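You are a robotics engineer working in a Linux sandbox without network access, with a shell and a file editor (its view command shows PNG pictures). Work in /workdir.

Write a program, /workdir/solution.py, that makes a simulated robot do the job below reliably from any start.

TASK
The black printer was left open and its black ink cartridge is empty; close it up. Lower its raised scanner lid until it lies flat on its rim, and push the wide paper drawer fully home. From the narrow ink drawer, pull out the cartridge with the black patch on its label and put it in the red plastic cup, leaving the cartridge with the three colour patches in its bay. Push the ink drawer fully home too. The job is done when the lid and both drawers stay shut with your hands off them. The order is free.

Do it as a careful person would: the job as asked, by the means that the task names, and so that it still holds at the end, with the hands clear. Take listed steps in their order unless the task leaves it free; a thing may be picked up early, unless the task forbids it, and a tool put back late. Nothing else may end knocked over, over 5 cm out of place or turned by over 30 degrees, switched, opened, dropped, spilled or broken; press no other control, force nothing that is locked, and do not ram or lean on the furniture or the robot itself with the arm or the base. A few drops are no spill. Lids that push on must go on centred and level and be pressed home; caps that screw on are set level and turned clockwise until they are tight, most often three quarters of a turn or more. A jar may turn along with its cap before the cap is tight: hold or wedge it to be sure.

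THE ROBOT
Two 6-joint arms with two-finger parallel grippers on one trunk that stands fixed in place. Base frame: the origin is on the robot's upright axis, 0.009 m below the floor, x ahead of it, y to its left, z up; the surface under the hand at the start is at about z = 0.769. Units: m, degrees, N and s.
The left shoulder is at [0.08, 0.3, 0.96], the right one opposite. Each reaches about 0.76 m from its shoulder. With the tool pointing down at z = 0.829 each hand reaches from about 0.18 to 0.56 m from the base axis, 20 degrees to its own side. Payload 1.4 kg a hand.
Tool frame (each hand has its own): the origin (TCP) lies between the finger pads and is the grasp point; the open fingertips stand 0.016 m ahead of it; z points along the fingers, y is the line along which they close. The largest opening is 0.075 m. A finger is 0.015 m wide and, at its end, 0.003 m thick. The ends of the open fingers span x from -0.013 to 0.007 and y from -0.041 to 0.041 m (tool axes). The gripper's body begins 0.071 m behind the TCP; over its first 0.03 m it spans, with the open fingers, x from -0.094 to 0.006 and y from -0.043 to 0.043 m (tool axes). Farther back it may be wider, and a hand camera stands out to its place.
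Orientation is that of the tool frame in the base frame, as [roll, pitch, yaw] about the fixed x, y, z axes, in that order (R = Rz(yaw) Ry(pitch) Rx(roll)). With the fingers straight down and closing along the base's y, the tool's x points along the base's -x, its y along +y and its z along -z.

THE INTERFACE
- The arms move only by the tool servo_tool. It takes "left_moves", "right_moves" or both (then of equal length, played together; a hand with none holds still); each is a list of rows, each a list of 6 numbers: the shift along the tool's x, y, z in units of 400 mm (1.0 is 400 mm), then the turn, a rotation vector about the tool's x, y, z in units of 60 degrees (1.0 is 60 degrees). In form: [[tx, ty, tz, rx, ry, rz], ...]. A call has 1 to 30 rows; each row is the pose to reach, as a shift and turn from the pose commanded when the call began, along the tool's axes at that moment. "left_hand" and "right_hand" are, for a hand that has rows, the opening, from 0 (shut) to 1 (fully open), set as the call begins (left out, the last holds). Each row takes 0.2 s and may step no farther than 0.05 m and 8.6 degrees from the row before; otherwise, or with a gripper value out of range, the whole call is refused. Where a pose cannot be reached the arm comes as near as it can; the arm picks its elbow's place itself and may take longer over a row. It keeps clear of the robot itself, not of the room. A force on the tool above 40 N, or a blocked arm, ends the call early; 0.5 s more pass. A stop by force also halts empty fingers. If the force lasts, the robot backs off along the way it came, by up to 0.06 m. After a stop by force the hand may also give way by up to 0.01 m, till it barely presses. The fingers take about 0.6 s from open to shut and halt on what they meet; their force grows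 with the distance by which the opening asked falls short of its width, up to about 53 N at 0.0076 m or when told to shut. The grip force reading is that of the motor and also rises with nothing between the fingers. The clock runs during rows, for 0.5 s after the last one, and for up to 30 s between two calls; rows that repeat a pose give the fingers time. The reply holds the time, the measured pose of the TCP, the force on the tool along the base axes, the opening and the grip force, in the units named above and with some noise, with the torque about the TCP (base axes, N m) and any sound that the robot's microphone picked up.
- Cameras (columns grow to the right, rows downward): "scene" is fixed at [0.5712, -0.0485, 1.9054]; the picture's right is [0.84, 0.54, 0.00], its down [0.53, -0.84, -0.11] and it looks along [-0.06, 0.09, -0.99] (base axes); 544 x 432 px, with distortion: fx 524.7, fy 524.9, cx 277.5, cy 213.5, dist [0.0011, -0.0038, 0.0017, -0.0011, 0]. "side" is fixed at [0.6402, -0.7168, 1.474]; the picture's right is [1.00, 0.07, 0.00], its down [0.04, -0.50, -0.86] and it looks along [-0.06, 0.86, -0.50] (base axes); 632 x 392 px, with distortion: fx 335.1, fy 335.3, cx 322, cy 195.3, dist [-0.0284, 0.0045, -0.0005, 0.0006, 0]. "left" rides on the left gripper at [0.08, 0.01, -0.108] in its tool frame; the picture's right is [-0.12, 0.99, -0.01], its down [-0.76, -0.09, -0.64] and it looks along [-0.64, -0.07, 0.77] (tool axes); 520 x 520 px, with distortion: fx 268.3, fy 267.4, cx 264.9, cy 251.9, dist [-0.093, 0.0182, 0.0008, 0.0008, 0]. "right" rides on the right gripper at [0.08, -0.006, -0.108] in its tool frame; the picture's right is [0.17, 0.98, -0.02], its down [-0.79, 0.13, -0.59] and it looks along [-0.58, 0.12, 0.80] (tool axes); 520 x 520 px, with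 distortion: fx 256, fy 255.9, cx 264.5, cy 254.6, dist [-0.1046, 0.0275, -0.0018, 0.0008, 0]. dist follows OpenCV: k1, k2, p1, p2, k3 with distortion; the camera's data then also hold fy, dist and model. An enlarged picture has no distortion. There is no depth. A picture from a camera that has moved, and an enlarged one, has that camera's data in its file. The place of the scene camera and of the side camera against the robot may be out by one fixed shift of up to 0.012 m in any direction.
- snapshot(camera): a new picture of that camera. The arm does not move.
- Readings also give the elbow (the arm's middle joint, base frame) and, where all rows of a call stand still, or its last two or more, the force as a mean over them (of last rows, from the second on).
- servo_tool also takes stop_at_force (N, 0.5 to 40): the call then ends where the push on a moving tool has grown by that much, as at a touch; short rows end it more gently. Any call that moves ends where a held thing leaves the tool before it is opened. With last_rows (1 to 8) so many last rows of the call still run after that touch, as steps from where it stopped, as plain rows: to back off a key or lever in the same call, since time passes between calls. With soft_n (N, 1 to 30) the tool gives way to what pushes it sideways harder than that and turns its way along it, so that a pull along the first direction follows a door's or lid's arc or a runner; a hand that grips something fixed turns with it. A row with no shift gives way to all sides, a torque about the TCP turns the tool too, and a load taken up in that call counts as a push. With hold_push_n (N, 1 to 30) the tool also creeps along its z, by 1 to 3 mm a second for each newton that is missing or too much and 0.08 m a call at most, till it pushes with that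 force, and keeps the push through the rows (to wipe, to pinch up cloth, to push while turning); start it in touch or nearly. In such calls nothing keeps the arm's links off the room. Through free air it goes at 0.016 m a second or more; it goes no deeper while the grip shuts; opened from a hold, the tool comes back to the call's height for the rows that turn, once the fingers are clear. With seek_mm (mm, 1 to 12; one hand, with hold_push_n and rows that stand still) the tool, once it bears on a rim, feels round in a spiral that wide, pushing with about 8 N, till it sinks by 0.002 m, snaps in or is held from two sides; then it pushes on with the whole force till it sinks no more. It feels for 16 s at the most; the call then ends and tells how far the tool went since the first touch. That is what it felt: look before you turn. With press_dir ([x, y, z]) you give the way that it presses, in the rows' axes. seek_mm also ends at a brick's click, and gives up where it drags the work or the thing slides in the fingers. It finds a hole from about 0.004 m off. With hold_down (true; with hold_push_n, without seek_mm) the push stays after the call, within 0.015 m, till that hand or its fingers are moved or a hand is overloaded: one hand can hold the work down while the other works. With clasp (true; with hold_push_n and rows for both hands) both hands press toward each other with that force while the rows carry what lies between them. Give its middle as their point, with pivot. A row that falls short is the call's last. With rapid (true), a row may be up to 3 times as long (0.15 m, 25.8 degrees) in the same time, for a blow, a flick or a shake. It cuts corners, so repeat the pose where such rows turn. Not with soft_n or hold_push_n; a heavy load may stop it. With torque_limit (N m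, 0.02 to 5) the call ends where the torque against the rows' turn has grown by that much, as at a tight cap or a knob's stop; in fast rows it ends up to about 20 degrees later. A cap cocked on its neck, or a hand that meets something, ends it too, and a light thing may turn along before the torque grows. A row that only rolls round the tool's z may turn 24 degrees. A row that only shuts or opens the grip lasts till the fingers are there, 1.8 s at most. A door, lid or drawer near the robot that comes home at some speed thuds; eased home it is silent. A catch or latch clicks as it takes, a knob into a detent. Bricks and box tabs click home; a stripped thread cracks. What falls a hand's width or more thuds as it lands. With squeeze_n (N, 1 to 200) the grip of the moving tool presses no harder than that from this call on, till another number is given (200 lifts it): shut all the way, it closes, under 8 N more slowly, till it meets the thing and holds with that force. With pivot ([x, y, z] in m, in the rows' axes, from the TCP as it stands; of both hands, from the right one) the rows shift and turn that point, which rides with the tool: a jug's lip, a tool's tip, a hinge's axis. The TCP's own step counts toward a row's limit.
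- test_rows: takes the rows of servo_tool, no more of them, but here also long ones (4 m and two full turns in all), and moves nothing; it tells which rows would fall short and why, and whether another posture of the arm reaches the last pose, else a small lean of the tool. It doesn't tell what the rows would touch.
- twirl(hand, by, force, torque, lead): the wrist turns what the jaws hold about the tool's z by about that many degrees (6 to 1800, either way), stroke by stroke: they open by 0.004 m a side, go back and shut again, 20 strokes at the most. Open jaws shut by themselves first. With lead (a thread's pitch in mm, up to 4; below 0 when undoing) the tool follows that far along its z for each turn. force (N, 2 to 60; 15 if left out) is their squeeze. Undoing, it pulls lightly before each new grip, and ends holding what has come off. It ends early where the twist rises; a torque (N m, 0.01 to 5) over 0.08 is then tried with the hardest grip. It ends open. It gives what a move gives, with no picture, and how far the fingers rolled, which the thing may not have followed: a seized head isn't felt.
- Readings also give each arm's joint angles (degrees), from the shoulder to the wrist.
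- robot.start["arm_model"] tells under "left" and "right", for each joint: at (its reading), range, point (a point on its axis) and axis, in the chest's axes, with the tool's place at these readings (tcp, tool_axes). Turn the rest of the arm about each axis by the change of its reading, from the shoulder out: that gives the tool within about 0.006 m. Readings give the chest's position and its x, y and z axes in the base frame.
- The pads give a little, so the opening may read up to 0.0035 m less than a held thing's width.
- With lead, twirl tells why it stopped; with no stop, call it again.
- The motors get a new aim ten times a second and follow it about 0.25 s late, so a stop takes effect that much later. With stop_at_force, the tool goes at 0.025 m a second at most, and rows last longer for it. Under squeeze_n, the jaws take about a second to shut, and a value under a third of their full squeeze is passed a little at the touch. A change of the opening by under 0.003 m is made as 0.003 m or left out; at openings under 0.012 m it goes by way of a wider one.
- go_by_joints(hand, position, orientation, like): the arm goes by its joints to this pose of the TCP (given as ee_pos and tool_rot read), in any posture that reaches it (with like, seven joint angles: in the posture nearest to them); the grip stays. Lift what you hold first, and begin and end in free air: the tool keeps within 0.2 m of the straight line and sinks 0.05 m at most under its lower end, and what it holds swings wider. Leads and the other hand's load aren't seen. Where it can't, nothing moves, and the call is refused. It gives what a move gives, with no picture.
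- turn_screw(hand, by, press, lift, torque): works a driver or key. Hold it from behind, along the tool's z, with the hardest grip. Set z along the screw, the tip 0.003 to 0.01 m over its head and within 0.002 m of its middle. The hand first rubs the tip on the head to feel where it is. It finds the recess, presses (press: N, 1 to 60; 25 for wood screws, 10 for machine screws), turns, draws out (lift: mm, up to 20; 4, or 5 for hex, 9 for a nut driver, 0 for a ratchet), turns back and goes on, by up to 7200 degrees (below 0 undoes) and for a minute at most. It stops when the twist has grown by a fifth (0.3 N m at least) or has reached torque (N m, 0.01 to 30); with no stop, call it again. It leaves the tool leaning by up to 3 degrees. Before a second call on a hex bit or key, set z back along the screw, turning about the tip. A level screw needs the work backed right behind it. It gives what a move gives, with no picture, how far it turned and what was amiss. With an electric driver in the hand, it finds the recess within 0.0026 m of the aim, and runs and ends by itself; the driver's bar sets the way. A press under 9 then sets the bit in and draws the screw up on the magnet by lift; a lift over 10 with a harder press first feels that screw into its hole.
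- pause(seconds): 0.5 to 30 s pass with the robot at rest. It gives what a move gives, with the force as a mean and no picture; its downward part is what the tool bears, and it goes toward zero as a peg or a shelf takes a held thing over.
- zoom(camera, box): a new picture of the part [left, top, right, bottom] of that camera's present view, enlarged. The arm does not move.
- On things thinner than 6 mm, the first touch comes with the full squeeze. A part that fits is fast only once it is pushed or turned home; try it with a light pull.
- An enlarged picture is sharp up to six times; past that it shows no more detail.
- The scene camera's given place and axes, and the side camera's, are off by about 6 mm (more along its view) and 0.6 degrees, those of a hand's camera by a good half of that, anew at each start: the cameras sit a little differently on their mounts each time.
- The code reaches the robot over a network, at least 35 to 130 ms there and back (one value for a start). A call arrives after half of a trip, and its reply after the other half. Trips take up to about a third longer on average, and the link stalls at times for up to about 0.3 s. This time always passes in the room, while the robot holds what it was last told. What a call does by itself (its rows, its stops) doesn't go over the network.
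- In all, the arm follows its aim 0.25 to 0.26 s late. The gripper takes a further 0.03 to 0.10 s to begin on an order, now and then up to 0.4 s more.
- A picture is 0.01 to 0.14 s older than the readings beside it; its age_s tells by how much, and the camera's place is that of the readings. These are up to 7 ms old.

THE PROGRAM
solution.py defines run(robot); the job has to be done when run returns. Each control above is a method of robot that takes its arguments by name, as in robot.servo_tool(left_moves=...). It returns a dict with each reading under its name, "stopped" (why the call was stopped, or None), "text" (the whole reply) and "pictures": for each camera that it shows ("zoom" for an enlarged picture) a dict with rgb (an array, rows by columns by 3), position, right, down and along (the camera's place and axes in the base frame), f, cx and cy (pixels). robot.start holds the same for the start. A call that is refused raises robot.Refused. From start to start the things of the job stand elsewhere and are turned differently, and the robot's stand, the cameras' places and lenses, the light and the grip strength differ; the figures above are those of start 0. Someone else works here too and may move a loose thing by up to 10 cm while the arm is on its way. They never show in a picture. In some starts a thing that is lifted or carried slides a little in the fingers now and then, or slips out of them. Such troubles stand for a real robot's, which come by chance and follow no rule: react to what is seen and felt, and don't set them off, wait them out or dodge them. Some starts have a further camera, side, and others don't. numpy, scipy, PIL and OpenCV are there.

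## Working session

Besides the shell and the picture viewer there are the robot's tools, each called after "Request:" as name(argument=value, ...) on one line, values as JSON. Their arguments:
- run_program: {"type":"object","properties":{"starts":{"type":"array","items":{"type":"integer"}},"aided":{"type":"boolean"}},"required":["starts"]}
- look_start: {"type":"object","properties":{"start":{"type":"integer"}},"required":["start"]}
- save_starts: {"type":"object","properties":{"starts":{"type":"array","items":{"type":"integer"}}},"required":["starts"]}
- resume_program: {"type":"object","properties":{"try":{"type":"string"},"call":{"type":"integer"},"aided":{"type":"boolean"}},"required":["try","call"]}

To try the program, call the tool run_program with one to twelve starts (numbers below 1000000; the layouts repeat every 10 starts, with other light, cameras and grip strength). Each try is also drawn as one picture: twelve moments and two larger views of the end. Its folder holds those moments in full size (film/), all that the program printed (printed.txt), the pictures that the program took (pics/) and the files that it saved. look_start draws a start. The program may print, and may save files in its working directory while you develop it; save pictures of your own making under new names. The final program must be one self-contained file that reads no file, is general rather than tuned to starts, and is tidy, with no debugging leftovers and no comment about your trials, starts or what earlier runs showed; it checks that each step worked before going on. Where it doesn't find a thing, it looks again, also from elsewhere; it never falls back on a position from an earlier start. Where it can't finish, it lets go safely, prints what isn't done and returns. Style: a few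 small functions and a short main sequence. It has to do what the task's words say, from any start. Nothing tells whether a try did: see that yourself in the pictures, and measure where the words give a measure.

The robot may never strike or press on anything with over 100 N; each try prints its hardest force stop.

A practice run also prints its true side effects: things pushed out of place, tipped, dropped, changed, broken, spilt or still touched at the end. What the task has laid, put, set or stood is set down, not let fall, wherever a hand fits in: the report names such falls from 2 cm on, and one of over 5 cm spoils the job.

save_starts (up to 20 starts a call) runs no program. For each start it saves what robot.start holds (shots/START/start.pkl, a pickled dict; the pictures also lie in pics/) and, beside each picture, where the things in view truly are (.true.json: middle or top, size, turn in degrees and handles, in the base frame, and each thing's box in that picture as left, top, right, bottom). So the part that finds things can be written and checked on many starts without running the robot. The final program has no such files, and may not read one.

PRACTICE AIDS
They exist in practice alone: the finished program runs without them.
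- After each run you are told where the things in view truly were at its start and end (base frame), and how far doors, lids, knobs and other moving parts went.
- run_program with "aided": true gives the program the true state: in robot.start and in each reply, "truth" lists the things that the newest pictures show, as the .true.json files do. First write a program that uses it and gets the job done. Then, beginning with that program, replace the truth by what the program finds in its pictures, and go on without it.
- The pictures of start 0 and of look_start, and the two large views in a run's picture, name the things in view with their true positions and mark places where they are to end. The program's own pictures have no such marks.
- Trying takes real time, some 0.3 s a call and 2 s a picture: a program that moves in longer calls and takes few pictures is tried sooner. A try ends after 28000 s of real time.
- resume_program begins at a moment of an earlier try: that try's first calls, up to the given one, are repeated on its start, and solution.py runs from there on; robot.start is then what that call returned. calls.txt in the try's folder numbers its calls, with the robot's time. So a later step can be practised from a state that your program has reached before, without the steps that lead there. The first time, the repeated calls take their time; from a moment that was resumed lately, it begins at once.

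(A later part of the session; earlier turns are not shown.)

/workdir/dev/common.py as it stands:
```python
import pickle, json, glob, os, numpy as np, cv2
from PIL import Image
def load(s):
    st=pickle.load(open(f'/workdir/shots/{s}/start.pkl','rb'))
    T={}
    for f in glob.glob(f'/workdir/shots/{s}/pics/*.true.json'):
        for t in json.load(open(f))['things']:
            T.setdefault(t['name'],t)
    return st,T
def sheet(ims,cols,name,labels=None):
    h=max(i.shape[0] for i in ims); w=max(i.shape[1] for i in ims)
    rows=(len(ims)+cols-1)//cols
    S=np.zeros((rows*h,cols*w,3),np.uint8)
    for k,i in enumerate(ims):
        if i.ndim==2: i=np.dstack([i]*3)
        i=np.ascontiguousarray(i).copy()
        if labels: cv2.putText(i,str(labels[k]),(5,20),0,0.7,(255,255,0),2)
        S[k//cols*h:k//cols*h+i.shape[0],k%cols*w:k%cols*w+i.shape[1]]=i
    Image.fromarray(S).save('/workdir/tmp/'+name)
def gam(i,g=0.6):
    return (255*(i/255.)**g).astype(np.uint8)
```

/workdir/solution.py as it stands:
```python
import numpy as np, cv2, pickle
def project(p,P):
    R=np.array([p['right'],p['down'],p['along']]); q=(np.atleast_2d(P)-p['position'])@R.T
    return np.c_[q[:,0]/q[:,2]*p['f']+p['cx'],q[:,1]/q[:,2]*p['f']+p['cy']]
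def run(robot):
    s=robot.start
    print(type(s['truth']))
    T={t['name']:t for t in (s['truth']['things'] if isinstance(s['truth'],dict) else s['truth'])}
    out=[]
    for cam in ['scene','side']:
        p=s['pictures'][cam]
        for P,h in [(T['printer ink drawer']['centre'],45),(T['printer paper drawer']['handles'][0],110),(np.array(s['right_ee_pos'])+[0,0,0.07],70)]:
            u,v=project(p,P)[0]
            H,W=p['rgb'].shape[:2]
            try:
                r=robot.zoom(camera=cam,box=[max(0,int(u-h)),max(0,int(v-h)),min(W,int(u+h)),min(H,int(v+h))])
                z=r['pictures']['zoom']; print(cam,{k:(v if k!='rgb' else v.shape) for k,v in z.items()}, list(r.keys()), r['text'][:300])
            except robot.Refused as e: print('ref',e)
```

Request:
run_program(starts=[4,9,12], aided=true)

```text
start 4: the program ran to its end; ended at 0 s after 6 calls; force stops 0; side effects: none; picture: runs/002_start4/film.png
truly, at the start (base frame, m): printer scanner lid middle [0.815, 0.096, 0.97], turned to 30.0 degrees (shut 0.0, open 70.0); printer paper drawer middle [0.694, 0.107, 0.763], slid to 0.08 (shut 0.0, open 0.29); black ink cartridge middle [0.582, -0.025, 0.796], turned -95.0 degrees; plastic cup middle [0.469, -0.156, 0.787], turned -142.0 degrees; printer ink drawer middle [0.585, -0.04, 0.785], slid to 0.0929 (shut 0.0, open 0.1); printer power key middle [0.623, 0.226, 0.86], slid to -0.0 (shut 0.0, open 0.003); power adapter middle [0.457, 0.397, 0.673], turned 133.0 degrees; printer copy key middle [0.621, 0.198, 0.86], slid to -0.0 (shut 0.0, open 0.003); printer photo key middle [0.618, 0.17, 0.86], slid to -0.0 (shut 0.0, open 0.003); printer scan key middle [0.615, 0.143, 0.86], slid to -0.0 (shut 0.0,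 open 0.003); printer test page key middle [0.613, 0.115, 0.86], slid to -0.0 (shut 0.0, open 0.003); printer head clean key middle [0.61, 0.087, 0.86], slid to -0.0 (shut 0.0, open 0.003); black tape roll middle [0.57, 0.458, 0.676], turned -4.0 degrees; colour ink cartridge middle [0.579, -0.055, 0.796], turned -95.0 degrees; perforated monitor riser middle [0.714, -0.394, 0.808], turned -78.0 degrees; statement envelope middle [0.69, -0.405, 0.754], turned -105.0 degrees
truly, at the end (base frame, m): printer scanner lid middle [0.815, 0.096, 0.97], turned to 30.0 degrees (shut 0.0, open 70.0); printer paper drawer middle [0.694, 0.107, 0.763], slid to 0.08 (shut 0.0, open 0.29); black ink cartridge middle [0.582, -0.025, 0.796], turned -95.0 degrees; plastic cup middle [0.469, -0.156, 0.787], turned -142.0 degrees; printer ink drawer middle [0.585, -0.04, 0.785], slid to 0.0929 (shut 0.0, open 0.1); printer power key middle [0.623, 0.226, 0.86], slid to -0.0 (shut 0.0, open 0.003); power adapter middle [0.457, 0.397, 0.673], turned 133.0 degrees; printer copy key middle [0.621, 0.198, 0.86], slid to -0.0 (shut 0.0, open 0.003); printer photo key middle [0.618, 0.17, 0.86], slid to -0.0 (shut 0.0, open 0.003); printer scan key middle [0.615, 0.143, 0.86], slid to -0.0 (shut 0.0, open 0.003); printer test page key middle [0.613, 0.115, 0.86], slid to -0.0 (shut 0.0, open 0.003); printer head clean key middle [0.61, 0.087, 0.86], slid to -0.0 (shut 0.0, open 0.003); black tape roll middle [0.57, 0.458, 0.676], turned -4.0 degrees; colour ink cartridge middle [0.579, -0.055, 0.796], turned -95.0 degrees; perforated monitor riser middle [0.714, -0.394, 0.808], turned -78.0 degrees; statement envelope middle [0.69, -0.405, 0.754], turned -105.0 degrees
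truly, parts that move: printer scanner lid turns from 0 (shut) to 70 (open) degrees: 30 at the start, 30 to 30 on the way, 30 at the end; printer paper drawer slides from 0 (shut) to 290 (open) mm: 80 at the start, 80 to 80 on the way, 80 at the end; printer ink drawer slides from 0 (shut) to 100 (open) mm: 92.9 at the start, 92.9 to 92.9 on the way, 92.9 at the end; printer power key slides from 0 (shut) to 3 (open) mm: -0 at the start, -0 to -0 on the way, -0 at the end; printer copy key slides from 0 (shut) to 3 (open) mm: -0 at the start, -0 to -0 on the way, -0 at the end; printer photo key slides from 0 (shut) to 3 (open) mm: -0 at the start, -0 to -0 on the way, -0 at the end; printer scan key slides from 0 (shut) to 3 (open) mm: -0 at the start, -0 to -0 on the way, -0 at the end; printer test page key slides from 0 (shut) to 3 (open) mm: -0 at the start, -0 to -0 on the way, -0 at the end
<class 'list'>
scene {'position': array([ 0.0874, -0.0606,  2.1297]), 'right': array([ 0.1743, -0.9847,  0.    ]), 'down': array([-0.9115, -0.1613, -0.3782]), 'along': array([ 0.3725,  0.0659, -0.9257]), 'f': 2820.2, 'cx': 141.9, 'cy': 115.9, 'age_s': 0.09, 'rgb': (435, 544, 3)} ['stopped', 'text', '4.84 times; it has an f, cx and cy of its own', 'truth', 'pictures'] 4.84 times; it has an f, cx and cy of its own
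scene {'position': array([ 0.0874, -0.0606,  2.1297]), 'right': array([ 0.1743, -0.9847,  0.    ]), 'down': array([-0.9115, -0.1613, -0.3782]), 'along': array([ 0.3725,  0.0659, -0.9257]), 'f': 1152.5, 'cx': 355.4, 'cy': 154.1, 'age_s': 0.094, 'rgb': (435, 544, 3)} ['stopped', 'text', '1.98 times; it has an f, cx and cy of its own', 'truth', 'pictures'] 1.98 times; it has an f, cx and cy of its own
scene {'position': array([ 0.0874, -0.0606,  2.1297]), 'right': array([ 0.1743, -0.9847,  0.    ]), 'down': array([-0.9115, -0.1613, -0.3782]), 'along': array([ 0.3725,  0.0659, -0.9257]), 'f': 1811.6, 'cx': -168.6, 'cy': -90.2, 'age_s': 0.088, 'rgb': (435, 544, 3)} ['stopped', 'text', '3.11 times; it has an f, cx and cy of its own', 'truth', 'pictures'] 3.11 times; it has an f, cx and cy of its own
side {'position': array([ 0.7185, -0.4931,  1.6711]), 'right': array([0.903 , 0.4297, 0.    ]), 'down': array([ 0.3121, -0.6559, -0.6873]), 'along': array([-0.2953,  0.6206, -0.7263]), 'f': 2026.9, 'cx': 158.0, 'cy': -377.0, 'age_s': 0.118, 'rgb': (389, 632, 3)} ['stopped', 'text', '4.21 times; it has an f, cx and cy of its own', 'truth', 'pictures'] 4.21 times; it has an f, cx and cy of its own
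side {'position': array([ 0.7185, -0.4931,  1.6711]), 'right': array([0.903 , 0.4297, 0.    ]), 'down': array([ 0.3121, -0.6559, -0.6873]), 'along': array([-0.2953,  0.6206, -0.7263]), 'f': 836.0, 'cx': 241.0, 'cy': 69.4, 'age_s': 0.121, 'rgb': (389, 632, 3)} ['stopped', 'text', '1.74 times; it has an f, cx and cy of its own', 'truth', 'pictures'] 1.74 times; it has an f, cx and cy of its own
side {'position': array([ 0.7185, -0.4931,  1.6711]), 'right': array([0.903 , 0.4297, 0.    ]), 'down': array([ 0.3121, -0.6559, -0.6873]), 'along': array([-0.2953,  0.6206, -0.7263]), 'f': 1832.9, 'cx': 846.1, 'cy': -395.2, 'age_s': 0.092, 'rgb': (389, 632, 3)} ['stopped', 'text', '3.81 times; it has an f, cx and cy of its own', 'truth', 'pictures'] 3.81 times; it has an f, cx and cy of its own

start 9: the program ran to its end; ended at 1 s after 6 calls; force stops 0; side effects: none; picture: runs/002_start9/film.png
truly, at the start (base frame, m): printer scanner lid middle [0.817, -0.041, 0.965], turned to 25.1 degrees (shut 0.0, open 70.0); printer paper drawer middle [0.739, 0.044, 0.769], slid to 0.08 (shut 0.0, open 0.29); black ink cartridge middle [0.562, 0.027, 0.802], turned 43.0 degrees; plastic cup middle [0.346, -0.123, 0.795], turned -28.0 degrees; printer ink drawer middle [0.554, 0.013, 0.791], slid to 0.1 (shut 0.0, open 0.1); perforated monitor riser middle [0.438, -0.355, 0.812], turned -121.0 degrees; statement envelope middle [0.393, -0.413, 0.76], turned -155.0 degrees; printer cord middle [0.606, -0.509, 0.767]; colour ink cartridge middle [0.54, 0.006, 0.802], turned -137.0 degrees; printer head clean key middle [0.663, 0.085, 0.866], slid to -0.0 (shut 0.0, open 0.003); printer test page key middle [0.683, 0.104, 0.866], slid to -0.0 (shut 0.0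, open 0.003); printer scan key middle [0.704, 0.123, 0.866], slid to -0.0 (shut 0.0, open 0.003); printer photo key middle [0.725, 0.142, 0.866], slid to -0.0 (shut 0.0, open 0.003); printer copy key middle [0.745, 0.161, 0.866], slid to -0.0 (shut 0.0, open 0.003); printer power key middle [0.766, 0.18, 0.866], slid to -0.0 (shut 0.0, open 0.003); power adapter middle [0.722, 0.433, 0.704], turned -80.0 degrees
truly, at the end (base frame, m): printer scanner lid middle [0.817, -0.041, 0.965], turned to 25.1 degrees (shut 0.0, open 70.0); printer paper drawer middle [0.739, 0.044, 0.769], slid to 0.08 (shut 0.0, open 0.29); black ink cartridge middle [0.562, 0.027, 0.802], turned 43.0 degrees; plastic cup middle [0.346, -0.123, 0.795], turned -28.0 degrees; printer ink drawer middle [0.554, 0.013, 0.791], slid to 0.1 (shut 0.0, open 0.1); perforated monitor riser middle [0.438, -0.355, 0.812], turned -121.0 degrees; statement envelope middle [0.393, -0.413, 0.76], turned -155.0 degrees; printer cord middle [0.606, -0.509, 0.767]; colour ink cartridge middle [0.54, 0.006, 0.802], turned -137.0 degrees; printer head clean key middle [0.663, 0.085, 0.866], slid to -0.0 (shut 0.0, open 0.003); printer test page key middle [0.683, 0.104, 0.866], slid to -0.0 (shut 0.0, open 0.003); printer scan key middle [0.704, 0.123, 0.866], slid to -0.0 (shut 0.0, open 0.003); printer photo key middle [0.725, 0.142, 0.866], slid to -0.0 (shut 0.0, open 0.003); printer copy key middle [0.745, 0.161, 0.866], slid to -0.0 (shut 0.0, open 0.003); printer power key middle [0.766, 0.18, 0.866], slid to -0.0 (shut 0.0, open 0.003); power adapter middle [0.722, 0.433, 0.704], turned -80.0 degrees
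truly, parts that move: printer scanner lid turns from 0 (shut) to 70 (open) degrees: 25.1 at the start, 25.1 to 25.1 on the way, 25.1 at the end; printer paper drawer slides from 0 (shut) to 290 (open) mm: 80 at the start, 80 to 80 on the way, 80 at the end; printer ink drawer slides from 0 (shut) to 100 (open) mm: 100 at the start, 100 to 100 on the way, 100 at the end; printer head clean key slides from 0 (shut) to 3 (open) mm: -0 at the start, -0 to -0 on the way, -0 at the end; printer test page key slides from 0 (shut) to 3 (open) mm: -0 at the start, -0 to -0 on the way, -0 at the end; printer scan key slides from 0 (shut) to 3 (open) mm: -0 at the start, -0 to -0 on the way, -0 at the end; printer photo key slides from 0 (shut) to 3 (open) mm: -0 at the start, -0 to -0 on the way, -0 at the end; printer copy key slides from 0 (shut) to 3 (open) mm: -0 at the start, -0 to -0 on the way, -0 at the end
<class 'list'>
scene {'position': array([0.2899, 0.1228, 1.9119]), 'right': array([-0.7022, -0.7119,  0.    ]), 'down': array([-0.6877,  0.6784, -0.2585]), 'along': array([ 0.184 , -0.1815, -0.966 ]), 'f': 2561.1, 'cx': 511.5, 'cy': 146.8, 'age_s': 0.055, 'rgb': (435, 544, 3)} ['stopped', 'text', '4.83 times; it has an f, cx and cy of its own', 'truth', 'pictures'] 4.83 times; it has an f, cx and cy of its own
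scene {'position': array([0.2899, 0.1228, 1.9119]), 'right': array([-0.7022, -0.7119,  0.    ]), 'down': array([-0.6877,  0.6784, -0.2585]), 'along': array([ 0.184 , -0.1815, -0.966 ]), 'f': 1036.1, 'cx': 514.7, 'cy': 137.0, 'age_s': 0.088, 'rgb': (435, 544, 3)} ['stopped', 'text', '1.95 times; it has an f, cx and cy of its own', 'truth', 'pictures'] 1.95 times; it has an f, cx and cy of its own
scene {'position': array([0.2899, 0.1228, 1.9119]), 'right': array([-0.7022, -0.7119,  0.    ]), 'down': array([-0.6877,  0.6784, -0.2585]), 'along': array([ 0.184 , -0.1815, -0.966 ]), 'f': 1635.2, 'cx': -93.0, 'cy': 405.4, 'age_s': 0.054, 'rgb': (435, 544, 3)} ['stopped', 'text', '3.08 times; it has an f, cx and cy of its own', 'truth', 'pictures'] 3.08 times; it has an f, cx and cy of its own
side {'position': array([0.4786, 0.6739, 1.5554]), 'right': array([-1.    ,  0.0058,  0.    ]), 'down': array([ 0.0034,  0.5867, -0.8098]), 'along': array([-0.0047, -0.8098, -0.5867]), 'f': 1935.7, 'cx': 474.5, 'cy': -260.8, 'age_s': 0.064, 'rgb': (389, 632, 3)} ['stopped', 'text', '4.26 times; it has an f, cx and cy of its own', 'truth', 'pictures'] 4.26 times; it has an f, cx and cy of its own
side {'position': array([0.4786, 0.6739, 1.5554]), 'right': array([-1.    ,  0.0058,  0.    ]), 'down': array([ 0.0034,  0.5867, -0.8098]), 'along': array([-0.0047, -0.8098, -0.5867]), 'f': 1277.0, 'cx': 546.0, 'cy': -173.6, 'age_s': 0.087, 'rgb': (389, 632, 3)} ['stopped', 'text', '2.81 times; it has an f, cx and cy of its own', 'truth', 'pictures'] 2.81 times; it has an f, cx and cy of its own
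side {'position': array([0.4786, 0.6739, 1.5554]), 'right': array([-1.    ,  0.0058,  0.    ]), 'down': array([ 0.0034,  0.5867, -0.8098]), 'along': array([-0.0047, -0.8098, -0.5867]), 'f': 1255.6, 'cx': 234.7, 'cy': 292.2, 'age_s': 0.053, 'rgb': (389, 632, 3)} ['stopped', 'text', '2.76 times; it has an f, cx and cy of its own', 'truth', 'pictures'] 2.76 times; it has an f, cx and cy of its own

start 12: the program ran to its end; ended at 1 s after 6 calls; force stops 0; side effects: none; picture: runs/002_start12/film.png
truly, at the start (base frame, m): printer scanner lid middle [0.759, 0.171, 0.983], turned to 30.0 degrees (shut 0.0, open 70.0); printer paper drawer middle [0.638, 0.182, 0.775], slid to 0.08 (shut 0.0, open 0.29); black ink cartridge middle [0.525, 0.051, 0.808], turned -96.0 degrees; plastic cup middle [0.33, -0.215, 0.799], turned -56.0 degrees; printer ink drawer middle [0.527, 0.035, 0.797], slid to 0.0933 (shut 0.0, open 0.1); printer copy key middle [0.565, 0.274, 0.872], slid to -0.0 (shut 0.0, open 0.003); printer power key middle [0.568, 0.302, 0.872], slid to -0.0 (shut 0.0, open 0.003); printer photo key middle [0.562, 0.246, 0.872], slid to -0.0 (shut 0.0, open 0.003); printer scan key middle [0.56, 0.218, 0.872], slid to -0.0 (shut 0.0, open 0.003); printer test page key middle [0.557, 0.19, 0.872], slid to -0.0 (shut 0.0, open 0.003); printer head clean key middle [0.554, 0.162, 0.872], slid to -0.0 (shut 0.0, open 0.003); power adapter middle [0.35, 0.451, 0.707], turned -124.0 degrees; perforated monitor riser middle [0.673, -0.303, 0.821], turned -103.0 degrees; stack of copy paper middle [0.646, 0.182, 0.779], turned -96.0 degrees; colour ink cartridge middle [0.522, 0.021, 0.808], turned -96.0 degrees; statement envelope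 middle [0.7, -0.339, 0.766], turned -53.0 degrees
truly, at the end (base frame, m): printer scanner lid middle [0.759, 0.171, 0.983], turned to 30.0 degrees (shut 0.0, open 70.0); printer paper drawer middle [0.638, 0.182, 0.775], slid to 0.08 (shut 0.0, open 0.29); black ink cartridge middle [0.525, 0.051, 0.808], turned -96.0 degrees; plastic cup middle [0.33, -0.215, 0.799], turned -56.0 degrees; printer ink drawer middle [0.527, 0.035, 0.797], slid to 0.0933 (shut 0.0, open 0.1); printer copy key middle [0.565, 0.274, 0.872], slid to -0.0 (shut 0.0, open 0.003); printer power key middle [0.568, 0.302, 0.872], slid to -0.0 (shut 0.0, open 0.003); printer photo key middle [0.562, 0.246, 0.872], slid to -0.0 (shut 0.0, open 0.003); printer scan key middle [0.56, 0.218, 0.872], slid to -0.0 (shut 0.0, open 0.003); printer test page key middle [0.557, 0.19, 0.872], slid to -0.0 (shut 0.0, open 0.003); printer head clean key middle [0.554, 0.162, 0.872], slid to -0.0 (shut 0.0, open 0.003); power adapter middle [0.35, 0.451, 0.707], turned -124.0 degrees; perforated monitor riser middle [0.673, -0.303, 0.821], turned -103.0 degrees; stack of copy paper middle [0.646, 0.182, 0.779], turned -96.0 degrees; colour ink cartridge middle [0.522, 0.021, 0.808], turned -96.0 degrees; statement envelope middle [0.7, -0.339, 0.766], turned -53.0 degrees
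truly, parts that move: printer scanner lid turns from 0 (shut) to 70 (open) degrees: 30 at the start, 30 to 30 on the way, 30 at the end; printer paper drawer slides from 0 (shut) to 290 (open) mm: 80 at the start, 80 to 80 on the way, 80 at the end; printer ink drawer slides from 0 (shut) to 100 (open) mm: 93.3 at the start, 93.3 to 93.3 on the way, 93.3 at the end; printer copy key slides from 0 (shut) to 3 (open) mm: -0 at the start, -0 to -0 on the way, -0 at the end; printer power key slides from 0 (shut) to 3 (open) mm: -0 at the start, -0 to -0 on the way, -0 at the end; printer photo key slides from 0 (shut) to 3 (open) mm: -0 at the start, -0 to -0 on the way, -0 at the end; printer scan key slides from 0 (shut) to 3 (open) mm: -0 at the start, -0 to -0 on the way, -0 at the end; printer test page key slides from 0 (shut) to 3 (open) mm: -0 at the start, -0 to -0 on the way, -0 at the end
<class 'list'>
scene {'position': array([ 0.1983, -0.0369,  1.895 ]), 'right': array([ 0.1596, -0.9872,  0.    ]), 'down': array([-0.954 , -0.1543, -0.2572]), 'along': array([ 0.2539,  0.041 , -0.9664]), 'f': 1765.6, 'cx': 304.1, 'cy': 285.3, 'age_s': 0.065, 'rgb': (435, 544, 3)} ['stopped', 'text', '4.83 times; it has an f, cx and cy of its own', 'truth', 'pictures'] 4.83 times; it has an f, cx and cy of its own
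scene {'position': array([ 0.1983, -0.0369,  1.895 ]), 'right': array([ 0.1596, -0.9872,  0.    ]), 'down': array([-0.954 , -0.1543, -0.2572]), 'along': array([ 0.2539,  0.041 , -0.9664]), 'f': 709.4, 'cx': 390.9, 'cy': 227.6, 'age_s': 0.072, 'rgb': (435, 544, 3)} ['stopped', 'text', '1.94 times; it has an f, cx and cy of its own', 'truth', 'pictures'] 1.94 times; it has an f, cx and cy of its own
scene {'position': array([ 0.1983, -0.0369,  1.895 ]), 'right': array([ 0.1596, -0.9872,  0.    ]), 'down': array([-0.954 , -0.1543, -0.2572]), 'along': array([ 0.2539,  0.041 , -0.9664]), 'f': 1115.7, 'cx': -74.2, 'cy': 108.5, 'age_s': 0.058, 'rgb': (435, 544, 3)} ['stopped', 'text', '3.05 times; it has an f, cx and cy of its own', 'truth', 'pictures'] 3.05 times; it has an f, cx and cy of its own
side {'position': array([ 0.5069, -0.9102,  1.8612]), 'right': array([0.9881, 0.1535, 0.    ]), 'down': array([ 0.1004, -0.6464, -0.7564]), 'along': array([-0.1161,  0.7474, -0.6541]), 'f': 2109.7, 'cx': 67.8, 'cy': -100.3, 'age_s': 0.075, 'rgb': (389, 632, 3)} ['stopped', 'text', '4.31 times; it has an f, cx and cy of its own', 'truth', 'pictures'] 4.31 times; it has an f, cx and cy of its own
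side {'position': array([ 0.5069, -0.9102,  1.8612]), 'right': array([0.9881, 0.1535, 0.    ]), 'down': array([ 0.1004, -0.6464, -0.7564]), 'along': array([-0.1161,  0.7474, -0.6541]), 'f': 860.2, 'cx': 236.9, 'cy': 139.1, 'age_s': 0.081, 'rgb': (389, 632, 3)} ['stopped', 'text', '1.76 times; it has an f, cx and cy of its own', 'truth', 'pictures'] 1.76 times; it has an f, cx and cy of its own
side {'position': array([ 0.5069, -0.9102,  1.8612]), 'right': array([0.9881, 0.1535, 0.    ]), 'down': array([ 0.1004, -0.6464, -0.7564]), 'along': array([-0.1161,  0.7474, -0.6541]), 'f': 1375.0, 'cx': 337.6, 'cy': -166.4, 'age_s': 0.088, 'rgb': (389, 632, 3)} ['stopped', 'text', '2.81 times; it has an f, cx and cy of its own', 'truth', 'pictures'] 2.81 times; it has an f, cx and cy of its own
```

```bash
cd /workdir; ls runs/002_start4 runs/002_start4/pics runs/002_start4/film; cat runs/002_start4/calls.txt; cd dev; python3 -c "
from common import *
ims=[]
for s in [4,9,12]:
    fs=sorted(glob.glob(f'../runs/002_start{s}/pics/*zoom*.png'))
    ims+=[gam(np.array(Image.open(f).convert('RGB')),0.55) for f in [fs[0],fs[1],fs[3]]]
sheet(ims,3,'a.png')
"
```

```text
runs/002_start4:
calls.txt
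film
film.png
pics
printed.txt
solution.py

runs/002_start4/film:
00_0s.png
01_0s.png
02_0s.png
03_0s.png
04_0s.png
05_0s.png
06_0s.png
07_0s.png
08_0s.png
09_0s.png
10_0s.png
11_0s.png

runs/002_start4/pics:
000_left.json
000_left.png
000_right.json
000_right.png
000_scene.json
000_scene.png
000_side.json
000_side.png
001_zoom.json
001_zoom.png
002_zoom.json
002_zoom.png
003_zoom.json
003_zoom.png
004_zoom.json
004_zoom.png
005_zoom.json
005_zoom.png
006_zoom.json
006_zoom.png
1 0.1 s zoom
2 0.1 s zoom
3 0.2 s zoom
4 0.2 s zoom
5 0.3 s zoom
6 0.4 s zoom
```

View /workdir/tmp/a.png

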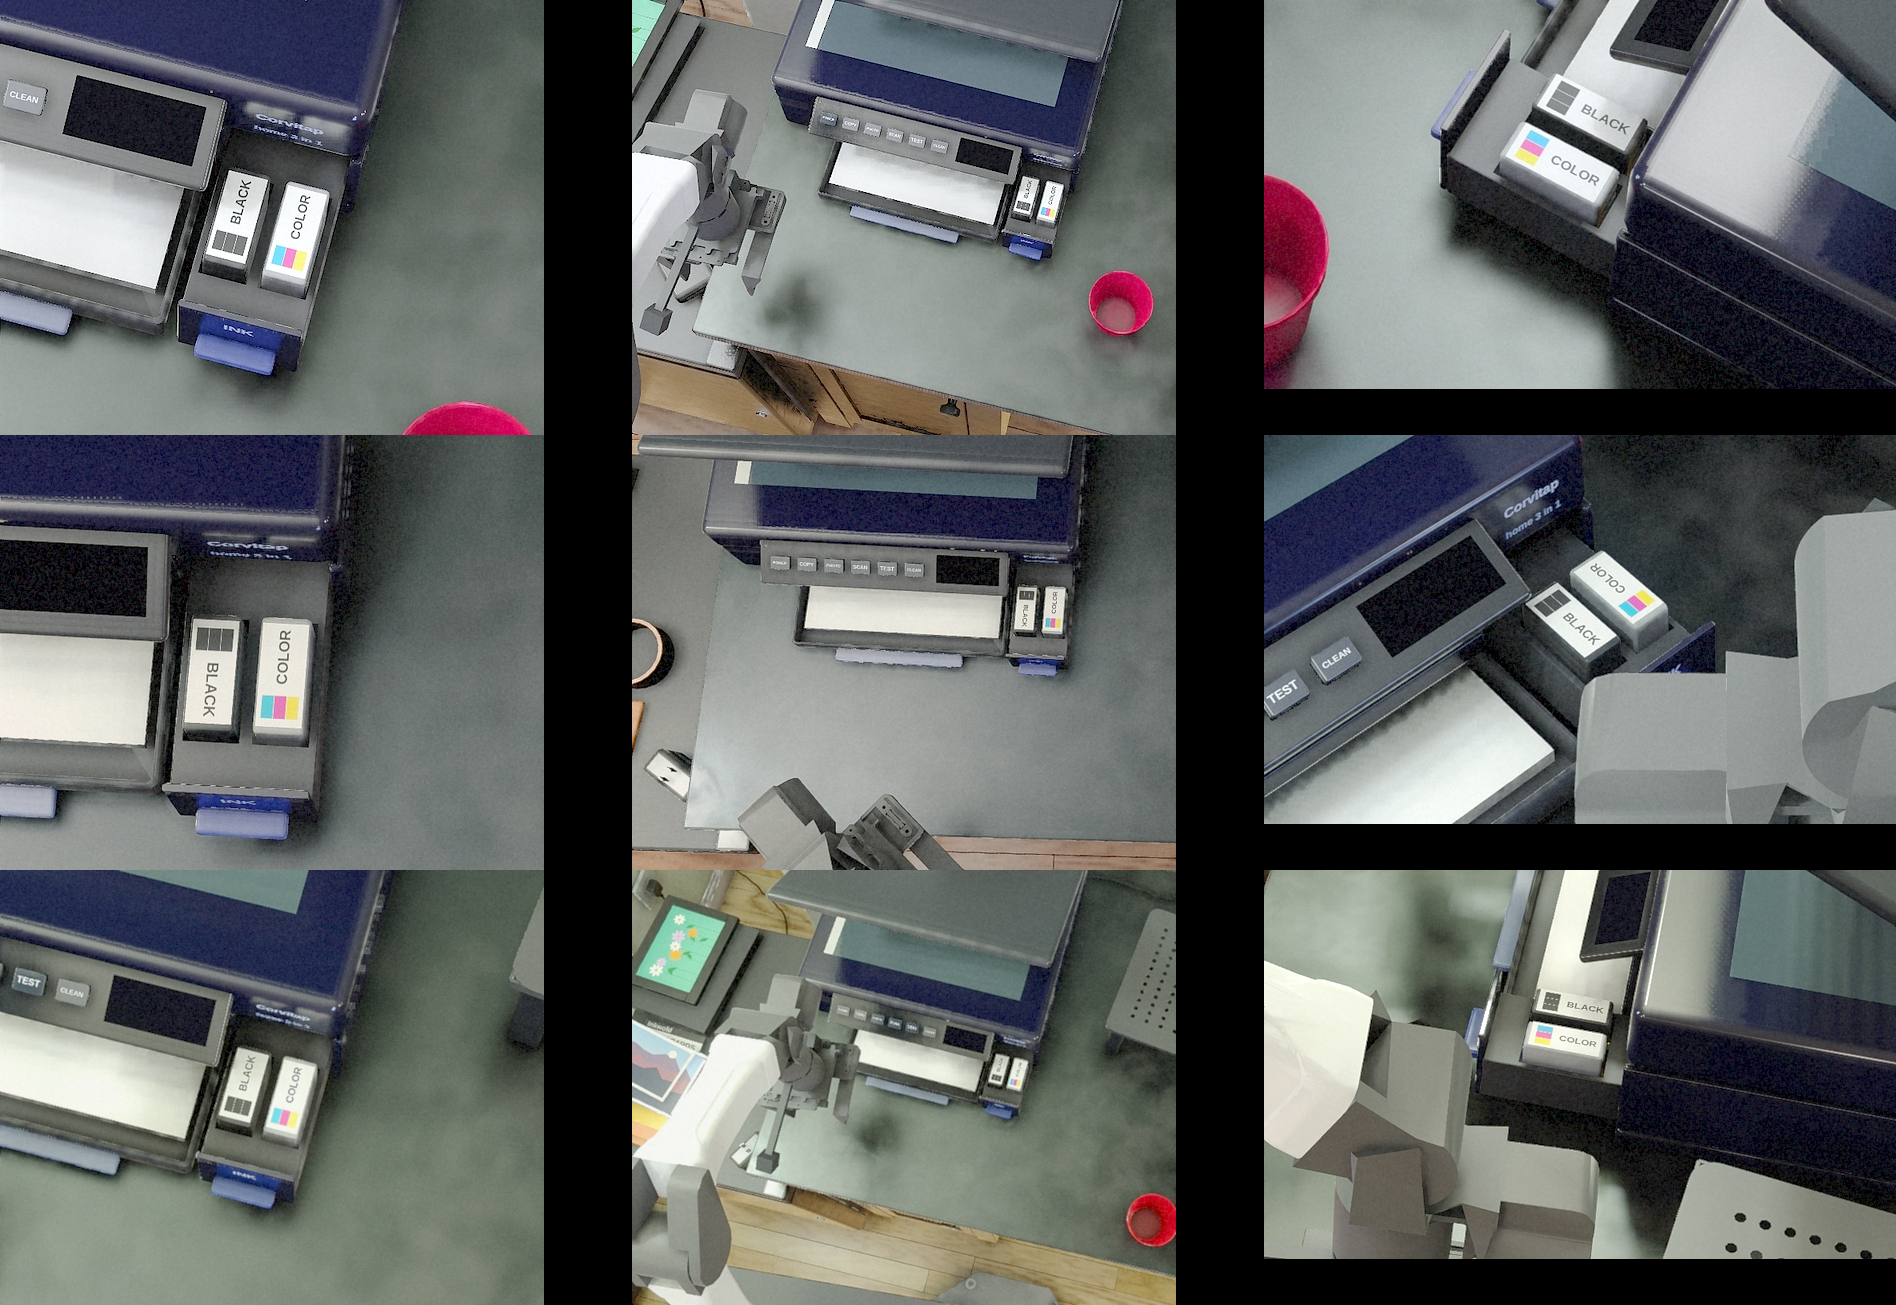

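```bash
cd /workdir; cat > dev/lib0.py <<'E'
import numpy as np, cv2, pickle
from scipy.spatial.transform import Rotation as Rot
np.set_printoptions(precision=4,suppress=True,linewidth=160)
def project(p,P):
    R=np.array([p['right'],p['down'],p['along']]); q=(np.atleast_2d(P)-p['position'])@R.T
    return np.c_[q[:,0]/q[:,2]*p['f']+p['cx'],q[:,1]/q[:,2]*p['f']+p['cy']]
def tool(yaw,tilt,roll=0):
    return (Rot.from_euler('z',yaw,degrees=True)*Rot.from_euler('y',180-tilt,degrees=True)*Rot.from_euler('z',roll,degrees=True)).as_matrix()
class Arm:
    def __init__(s,robot,side):
        s.robot=robot; s.side=side; s.read(robot.start); s.cp,s.cR=s.p.copy(),s.R.copy()
    def read(s,r):
        s.r=r; s.p=np.array(r[s.side+'_ee_pos']); s.R=Rot.from_euler('xyz',r[s.side+'_tool_rot'],degrees=True).as_matrix(); s.F=np.array(r[s.side+'_ft_force'])
    def move(s,p,R=None,step=0.03,hold=0,grip=None,**kw):
        R=s.cR if R is None else R; p=np.array(p,float)
        d=s.cR.T@(p-s.cp); w=Rot.from_matrix(s.cR.T@R).as_rotvec(degrees=True)
        n=min(30-hold,int(max(1,np.ceil(np.linalg.norm(d)/step),np.ceil(np.linalg.norm(w)/7))))
        rows=[list(np.r_[d/0.4,w/60]*min(k,n)/n) for k in range(1,n+1+hold)]
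        if grip is not None: kw[s.side+'_hand']=grip
        r=s.robot.servo_tool(**{s.side+'_moves':rows},**kw); s.read(r); s.cp,s.cR=p,R
        print(s.side,'t=%.1f'%r['clock'],'cmd',p,'err mm',np.round((s.p-p)*1000,1),'deg',np.round(Rot.from_matrix(s.R@R.T).as_rotvec(degrees=True),1),'F',s.F,'w',r[s.side+'_grip_width'],r['stopped'])
        if r['stopped']: s.cp,s.cR=s.p.copy(),s.R.copy()
        return r
def zoom_at(robot,cam,P,size):
    p=robot.start['pictures'][cam]; u,v=project(p,P)[0]; H,W=p['rgb'].shape[:2]
    h=size/2*p['f']/np.linalg.norm(np.array(P)-p['position'])
    try: return robot.zoom(camera=cam,box=[max(0,int(u-h)),max(0,int(v-h)),min(W,int(u+h)),min(H,int(v+h))])['pictures']['zoom']
    except robot.Refused as e: print('ref',e)
def frame(truth):
    T={t['name']:t for t in truth}; l=T['printer scanner lid']; h=np.array(T['printer paper drawer']['handles'][0]); o=np.array(l['pivot'])
    yaw=np.degrees(np.arctan2(o[1]-h[1],o[0]-h[0])); o=o-[0,0,0.135]
    return T,o,yaw,Rot.from_euler('z',yaw,degrees=True).as_matrix()
E
cat dev/lib0.py > solution.py; cat >> solution.py <<'E'
def run(robot):
    a=Arm(robot,'right'); log=[]
    r=a.move([0.4,-0.3,1.05]); print(r['text']); print(list(r['pictures']))
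    for roll,g in [(0,1),(90,1),(0,0.0)]:
        r=a.move([0.55,-0.25,1.15],tool(0,90,roll),grip=g,hold=2)
        z=zoom_at(robot,'scene',a.p+a.R@[-0.02,0,-0.1],0.27); log.append((a.p,a.R,z,r['pictures']))
    T,o,yaw,Q=frame(robot.start['truth'])
    c=np.array(T['black ink cartridge']['centre'])
    R=tool(yaw,35)
    for off in [[-0.10,0,0.16],[-0.05,0,0.11],[-0.02,0,0.07]]:
        tgt=c+Q@off
        r=a.move(tgt,R)
        for k in range(3):
            r=a.move(a.cp+(tgt-a.p),R@a.R.T@a.cR); print('   resid',np.round((a.p-tgt)*1000,1),np.round(Rot.from_matrix(a.R@R.T).as_rotvec(degrees=True),1), r['right_joint angles'])
        log.append((a.p,a.R,None,r['pictures']))
    pickle.dump(log,open('log.pkl','wb'))
E
```

```text
(no output)
```

Request:
run_program(starts=[14], aided=true)

```text
start 14: the program ran to its end; ended at 27 s after 19 calls; force stops 0; side effects: none; picture: runs/003_start14/film.png
truly, at the start (base frame, m): printer scanner lid middle [0.815, 0.096, 0.97], turned to 30.0 degrees (shut 0.0, open 70.0); printer paper drawer middle [0.694, 0.107, 0.763], slid to 0.08 (shut 0.0, open 0.29); black ink cartridge middle [0.582, -0.025, 0.796], turned -95.0 degrees; plastic cup middle [0.469, -0.156, 0.787], turned -142.0 degrees; printer ink drawer middle [0.585, -0.04, 0.785], slid to 0.0929 (shut 0.0, open 0.1); printer power key middle [0.623, 0.226, 0.86], slid to -0.0 (shut 0.0, open 0.003); power adapter middle [0.457, 0.397, 0.673], turned 133.0 degrees; printer copy key middle [0.621, 0.198, 0.86], slid to -0.0 (shut 0.0, open 0.003); printer photo key middle [0.618, 0.17, 0.86], slid to -0.0 (shut 0.0, open 0.003); printer scan key middle [0.615, 0.143, 0.86], slid to -0.0 (shut 0.0, open 0.003); printer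 test page key middle [0.613, 0.115, 0.86], slid to -0.0 (shut 0.0, open 0.003); printer head clean key middle [0.61, 0.087, 0.86], slid to -0.0 (shut 0.0, open 0.003); black tape roll middle [0.57, 0.458, 0.676], turned -4.0 degrees; colour ink cartridge middle [0.579, -0.055, 0.796], turned -95.0 degrees; perforated monitor riser middle [0.714, -0.394, 0.808], turned -78.0 degrees; statement envelope middle [0.69, -0.405, 0.754], turned -105.0 degrees
truly, at the end (base frame, m): printer scanner lid middle [0.815, 0.096, 0.97], turned to 30.0 degrees (shut 0.0, open 70.0); printer paper drawer middle [0.694, 0.107, 0.763], slid to 0.08 (shut 0.0, open 0.29); black ink cartridge middle [0.582, -0.025, 0.796], turned -95.0 degrees; plastic cup middle [0.469, -0.156, 0.787], turned -142.0 degrees; printer ink drawer middle [0.585, -0.04, 0.785], slid to 0.0929 (shut 0.0, open 0.1); colour ink cartridge middle [0.579, -0.055, 0.796], turned -95.0 degrees; printer head clean key middle [0.61, 0.087, 0.86], slid to -0.0 (shut 0.0, open 0.003); printer test page key middle [0.613, 0.115, 0.86], slid to -0.0 (shut 0.0, open 0.003); printer scan key middle [0.615, 0.143, 0.86], slid to -0.0 (shut 0.0, open 0.003); printer photo key middle [0.618, 0.17, 0.86], slid to -0.0 (shut 0.0, open 0.003); stack of copy paper middle [0.702, 0.106, 0.767], turned -95.0 degrees; printer copy key middle [0.621, 0.198, 0.86], slid to -0.0 (shut 0.0, open 0.003); printer power key middle [0.623, 0.226, 0.86], slid to -0.0 (shut 0.0, open 0.003); power adapter middle [0.457, 0.397, 0.673], turned 133.0 degrees; printer output tray middle [0.757, 0.101, 0.788], slid to 0.0 (shut 0.0, open 0.15); printer middle [0.781, 0.099, 0.816], turned -95.0 degrees
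truly, parts that move: printer scanner lid turns from 0 (shut) to 70 (open) degrees: 30 at the start, 30 to 30 on the way, 30 at the end; printer paper drawer slides from 0 (shut) to 290 (open) mm: 80 at the start, 80 to 80 on the way, 80 at the end; printer ink drawer slides from 0 (shut) to 100 (open) mm: 92.9 at the start, 92.9 to 92.9 on the way, 92.9 at the end; printer power key slides from 0 (shut) to 3 (open) mm: -0 at the start, -0 to -0 on the way, -0 at the end; printer copy key slides from 0 (shut) to 3 (open) mm: -0 at the start, -0 to -0 on the way, -0 at the end; printer photo key slides from 0 (shut) to 3 (open) mm: -0 at the start, -0 to -0 on the way, -0 at the end; printer scan key slides from 0 (shut) to 3 (open) mm: -0 at the start, -0 to -0 on the way, -0 at the end; printer test page key slides from 0 (shut) to 3 (open) mm: -0 at the start, -0 to -0 on the way, -0 at the end
] deg [ 0.2 -0.6  0.3] F [ 0.1 -1.5  2.3] w 0.075 None
right t=9.0 cmd [ 0.55 -0.25  1.15] err mm [ -2.6   1.  -38. ] deg [-0.3 -0.6  0. ] F [0.2 1.1 2.5] w 0.075 None
right t=12.9 cmd [ 0.55 -0.25  1.15] err mm [ -1.9  -1.4 -48.3] deg [0.3 0.4 0.2] F [-0.5 -0.1 -1.3] w 0.0 None
right t=15.9 cmd [ 0.4824 -0.0158  0.956 ] err mm [ -1.8  -1.2 -39.9] deg [-0.3 -0.9 -0.3] F [-6.3 -6.8 -1.3] w 0.0 None
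right t=16.9 cmd [ 0.4842 -0.0146  0.9959] err mm [ -3.    0.9 -38.9] deg [ 0.1 -1.  -0.1] F [-6.  -5.1 -3.2] w 0.0 None
   resid [-1.2  2.1  1. ] [ 0.4 -0.1  0.2] [38.8, 36.8, 0.0, 64.1, 52.0, 113.3, 38.3]
right t=17.8 cmd [ 0.4855 -0.0167  0.9949] err mm [ -3.9   2.4 -39.3] deg [ 0.4 -0.7  0.1] F [-0.7 -0.7 -0.2] w 0.0 None
   resid [-0.8  1.5 -0.4] [0.4 0.3 0.2] [38.6, 37.2, 0.0, 63.5, 52.5, 112.9, 38.2]
right t=18.6 cmd [ 0.4863 -0.0182  0.9953] err mm [ -4.2   3.  -39.8] deg [ 0.5 -0.5  0.4] F [-2.6 -2.2 -0.2] w 0.0 None
   resid [-0.3  0.6 -0.5] [0.1 0.3 0.3] [38.5, 37.2, 0.0, 63.5, 52.5, 113.0, 37.9]
right t=20.1 cmd [ 0.5322 -0.0204  0.906 ] err mm [ -2.4  -0.1 -33.8] deg [ 0.1 -1.  -0.1] F [-0.7  0.1  1.9] w 0.0 None
right t=21.1 cmd [ 0.5346 -0.0203  0.9398] err mm [ -0.9   1.3 -36.8] deg [ 0.2 -1.1 -0.1] F [-7.3 -4.  -1.8] w 0.0 None
   resid [ 1.5  1.4 -3. ] [ 0.1 -0.1  0. ] [34.6, 48.0, 0.0, 57.4, 46.3, 111.5, 34.4]
right t=22.0 cmd [ 0.5331 -0.0217  0.9428] err mm [ -0.6   1.7 -40.9] deg [ 0.1 -0.9 -0. ] F [-5.5 -4.  -1.5] w 0.0 None
   resid [ 0.3  0.4 -4.1] [-0.1  0.2  0.1] [34.6, 47.9, 0.0, 57.7, 46.4, 111.6, 34.4]
right t=22.9 cmd [ 0.5328 -0.0221  0.9469] err mm [ -2.8   0.3 -45.8] deg [-0.4 -0.2  0. ] F [-6.5 -4.2 -2.9] w 0.0 None
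   resid [-2.2 -1.4 -4.9] [-0.5  0.7  0.1] [34.6, 47.9, 0.0, 57.7, 47.1, 111.6, 34.4]
right t=24.1 cmd [ 0.5621 -0.0232  0.866 ] err mm [ -0.3   0.8 -34.3] deg [ 0.2 -0.8 -0.3] F [-2.8 -0.9  1.8] w 0.0 None
right t=25.2 cmd [ 0.5624 -0.0239  0.9003] err mm [ -3.7  -1.1 -50.7] deg [-0.5  0.1 -0.4] F [ 4.5  3.4 -2.8] w 0.0 None
   resid [ -3.4  -1.8 -16.4] [-0.7  1.  -0. ] [32.5, 56.4, 0.0, 53.8, 42.0, 110.6, 32.4]
right t=26.1 cmd [ 0.5658 -0.0221  0.9167] err mm [ -2.    1.1 -48.4] deg [-0.6  0.1 -0.1] F [10.1  7.5  0.7] w 0.0 None
   resid [1.7 2.2 2.3] [-0.1  0.   0.3] [32.6, 56.5, 0.0, 49.9, 44.7, 110.6, 32.2]
right t=26.9 cmd [ 0.564  -0.0242  0.9144] err mm [ -3.2   0.  -50.5] deg [-0.9  0.5  0.2] F [ 7.2  6.3 -0.6] w 0.0 None
   resid [-1.3 -1.  -2.1] [-0.3  0.3  0.3] [32.5, 55.7, 0.0, 52.2, 43.6, 110.5, 32.2]
```

```bash
cd /workdir; head -32 runs/003_start14/printed.txt | cut -c1-400; ls runs/003_start14 runs/003_start14/pics | tr '\n' ' '; cd dev; python3 -c "
from common import *
L=pickle.load(open('../runs/003_start14/log.pkl','rb'))
print([list(l[3]) for l in L])
sheet([gam(l[2]['rgb']) for l in L[:3]],3,'a.png')
"
```

```text
right t=1.6 cmd [ 0.4  -0.3   1.05] err mm [ -3.4  -2.3 -43.1] deg [-0.   0.1  0. ] F [-2.6 -0.9 -2.3] w 0.075 None
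clock: 1.6
left_ee_pos: [0.3979, 0.2987, 0.8849]
left_tool_rot: [179.7, 0.2, 179.3]
left_ft_force: [-0.1, 0.0, 0.1]
left_torque: [0.0, 0.02, -0.01]
left_grip_width: 0.075
left_finger_force: 0.2
left_joint angles: [0.4, 26.7, 0.0, 93.3, 59.8, 90.3, -0.3]
left_elbow: [0.1988, 0.2989, 1.196]
right_ee_pos: [0.3966, -0.3023, 1.0069]
right_tool_rot: [-179.6, -0.3, 180.0]
right_ft_force: [-2.6, -0.9, -2.3]
right_torque: [-0.01, -0.01, 0.03]
right_grip_width: 0.075
right_finger_force: 0.1
right_joint angles: [-0.2, 25.7, 0.0, 66.8, 87.8, 90.4, -0.2]
right_elbow: [0.1941, -0.3, 1.198]
right hand out of reach, approached as far as the arm can: row 5 (row 5: joint 4 at its end (1 is at the shoulder); short by 0.015 m and 0.0 degrees)
right joints allow a turn about the tool's z of: [120.0, -120.0]
chest position: [0.0002, 0.0001, 0.96]
chest axes: [[1.0, 0.0, 0.0], [0.0, 1.0, 0.0], [0.0, 0.0, 1.0]]
[]
right t=5.2 cmd [ 0.55 -0.25  1.15] err mm [ -2.7  -0.1 -36.2] deg [ 0.2 -0.6  0.3] F [ 0.1 -1.5  2.3] w 0.075 None
right t=9.0 cmd [ 0.55 -0.25  1.15] err mm [ -2.6   1.  -38. ] deg [-0.3 -0.6  0. ] F [0.2 1.1 2.5] w 0.075 None
right t=12.9 cmd [ 0.55 -0.25  1.15] err mm [ -1.9  -1.4 -48.3] deg [0.3 0.4 0.2] F [-0.5 -0.1 -1.3] w 0.0 None
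right t=15.9 cmd [ 0.4824 -0.0158  0.956 ] err mm [ -1.8  -1.2 -39.9] deg [-0.3 -0.9 -0.3] F [-6.3 -6.8 -1.3] w 0.0 None
right t=16.9 cmd [ 0.4842 -0.0146  0.9959] err mm [ -3.    0.9 -38.9] deg [ 0.1 -1.  -0.1] F [-6.  -5.1 -3.2] w 0.0 None
   resid [-1.2  2.1  1. ] [ 0.4 -0.1  0.2] [38.8, 36.8, 0.0, 64.1, 52.0, 113.3, 38.3]
right t=17.8 cmd [ 0.4855 -0.0167  0.9949] err mm [ -3.9   2.4 -39.3] deg [ 0.4 -0.7  0.1] F [-0.7 -0.7 -0.2] w 0.0 None
   resid [-0.8  1.5 -0.4] [0.4 0.3 0.2] [38.6, 37.2, 0.0, 63.5, 52.5, 112.9, 38.2]
right t=18.6 cmd [ 0.4863 -0.0182  0.9953] err mm [ -4.2   3.  -39.8] deg [ 0.5 -0.5  0.4] F [-2.6 -2.2 -0.2] w 0.0 None
runs/003_start14: calls.txt film film.png log.pkl pics printed.txt solution.py  runs/003_start14/pics: 000_left.json 000_left.png 000_right.json 000_right.png 000_scene.json 000_scene.png 000_side.json 000_side.png 004_zoom.json 004_zoom.png 006_zoom.json 006_zoom.png 009_zoom.json 009_zoom.png [[], [], [], [], [], []]
```

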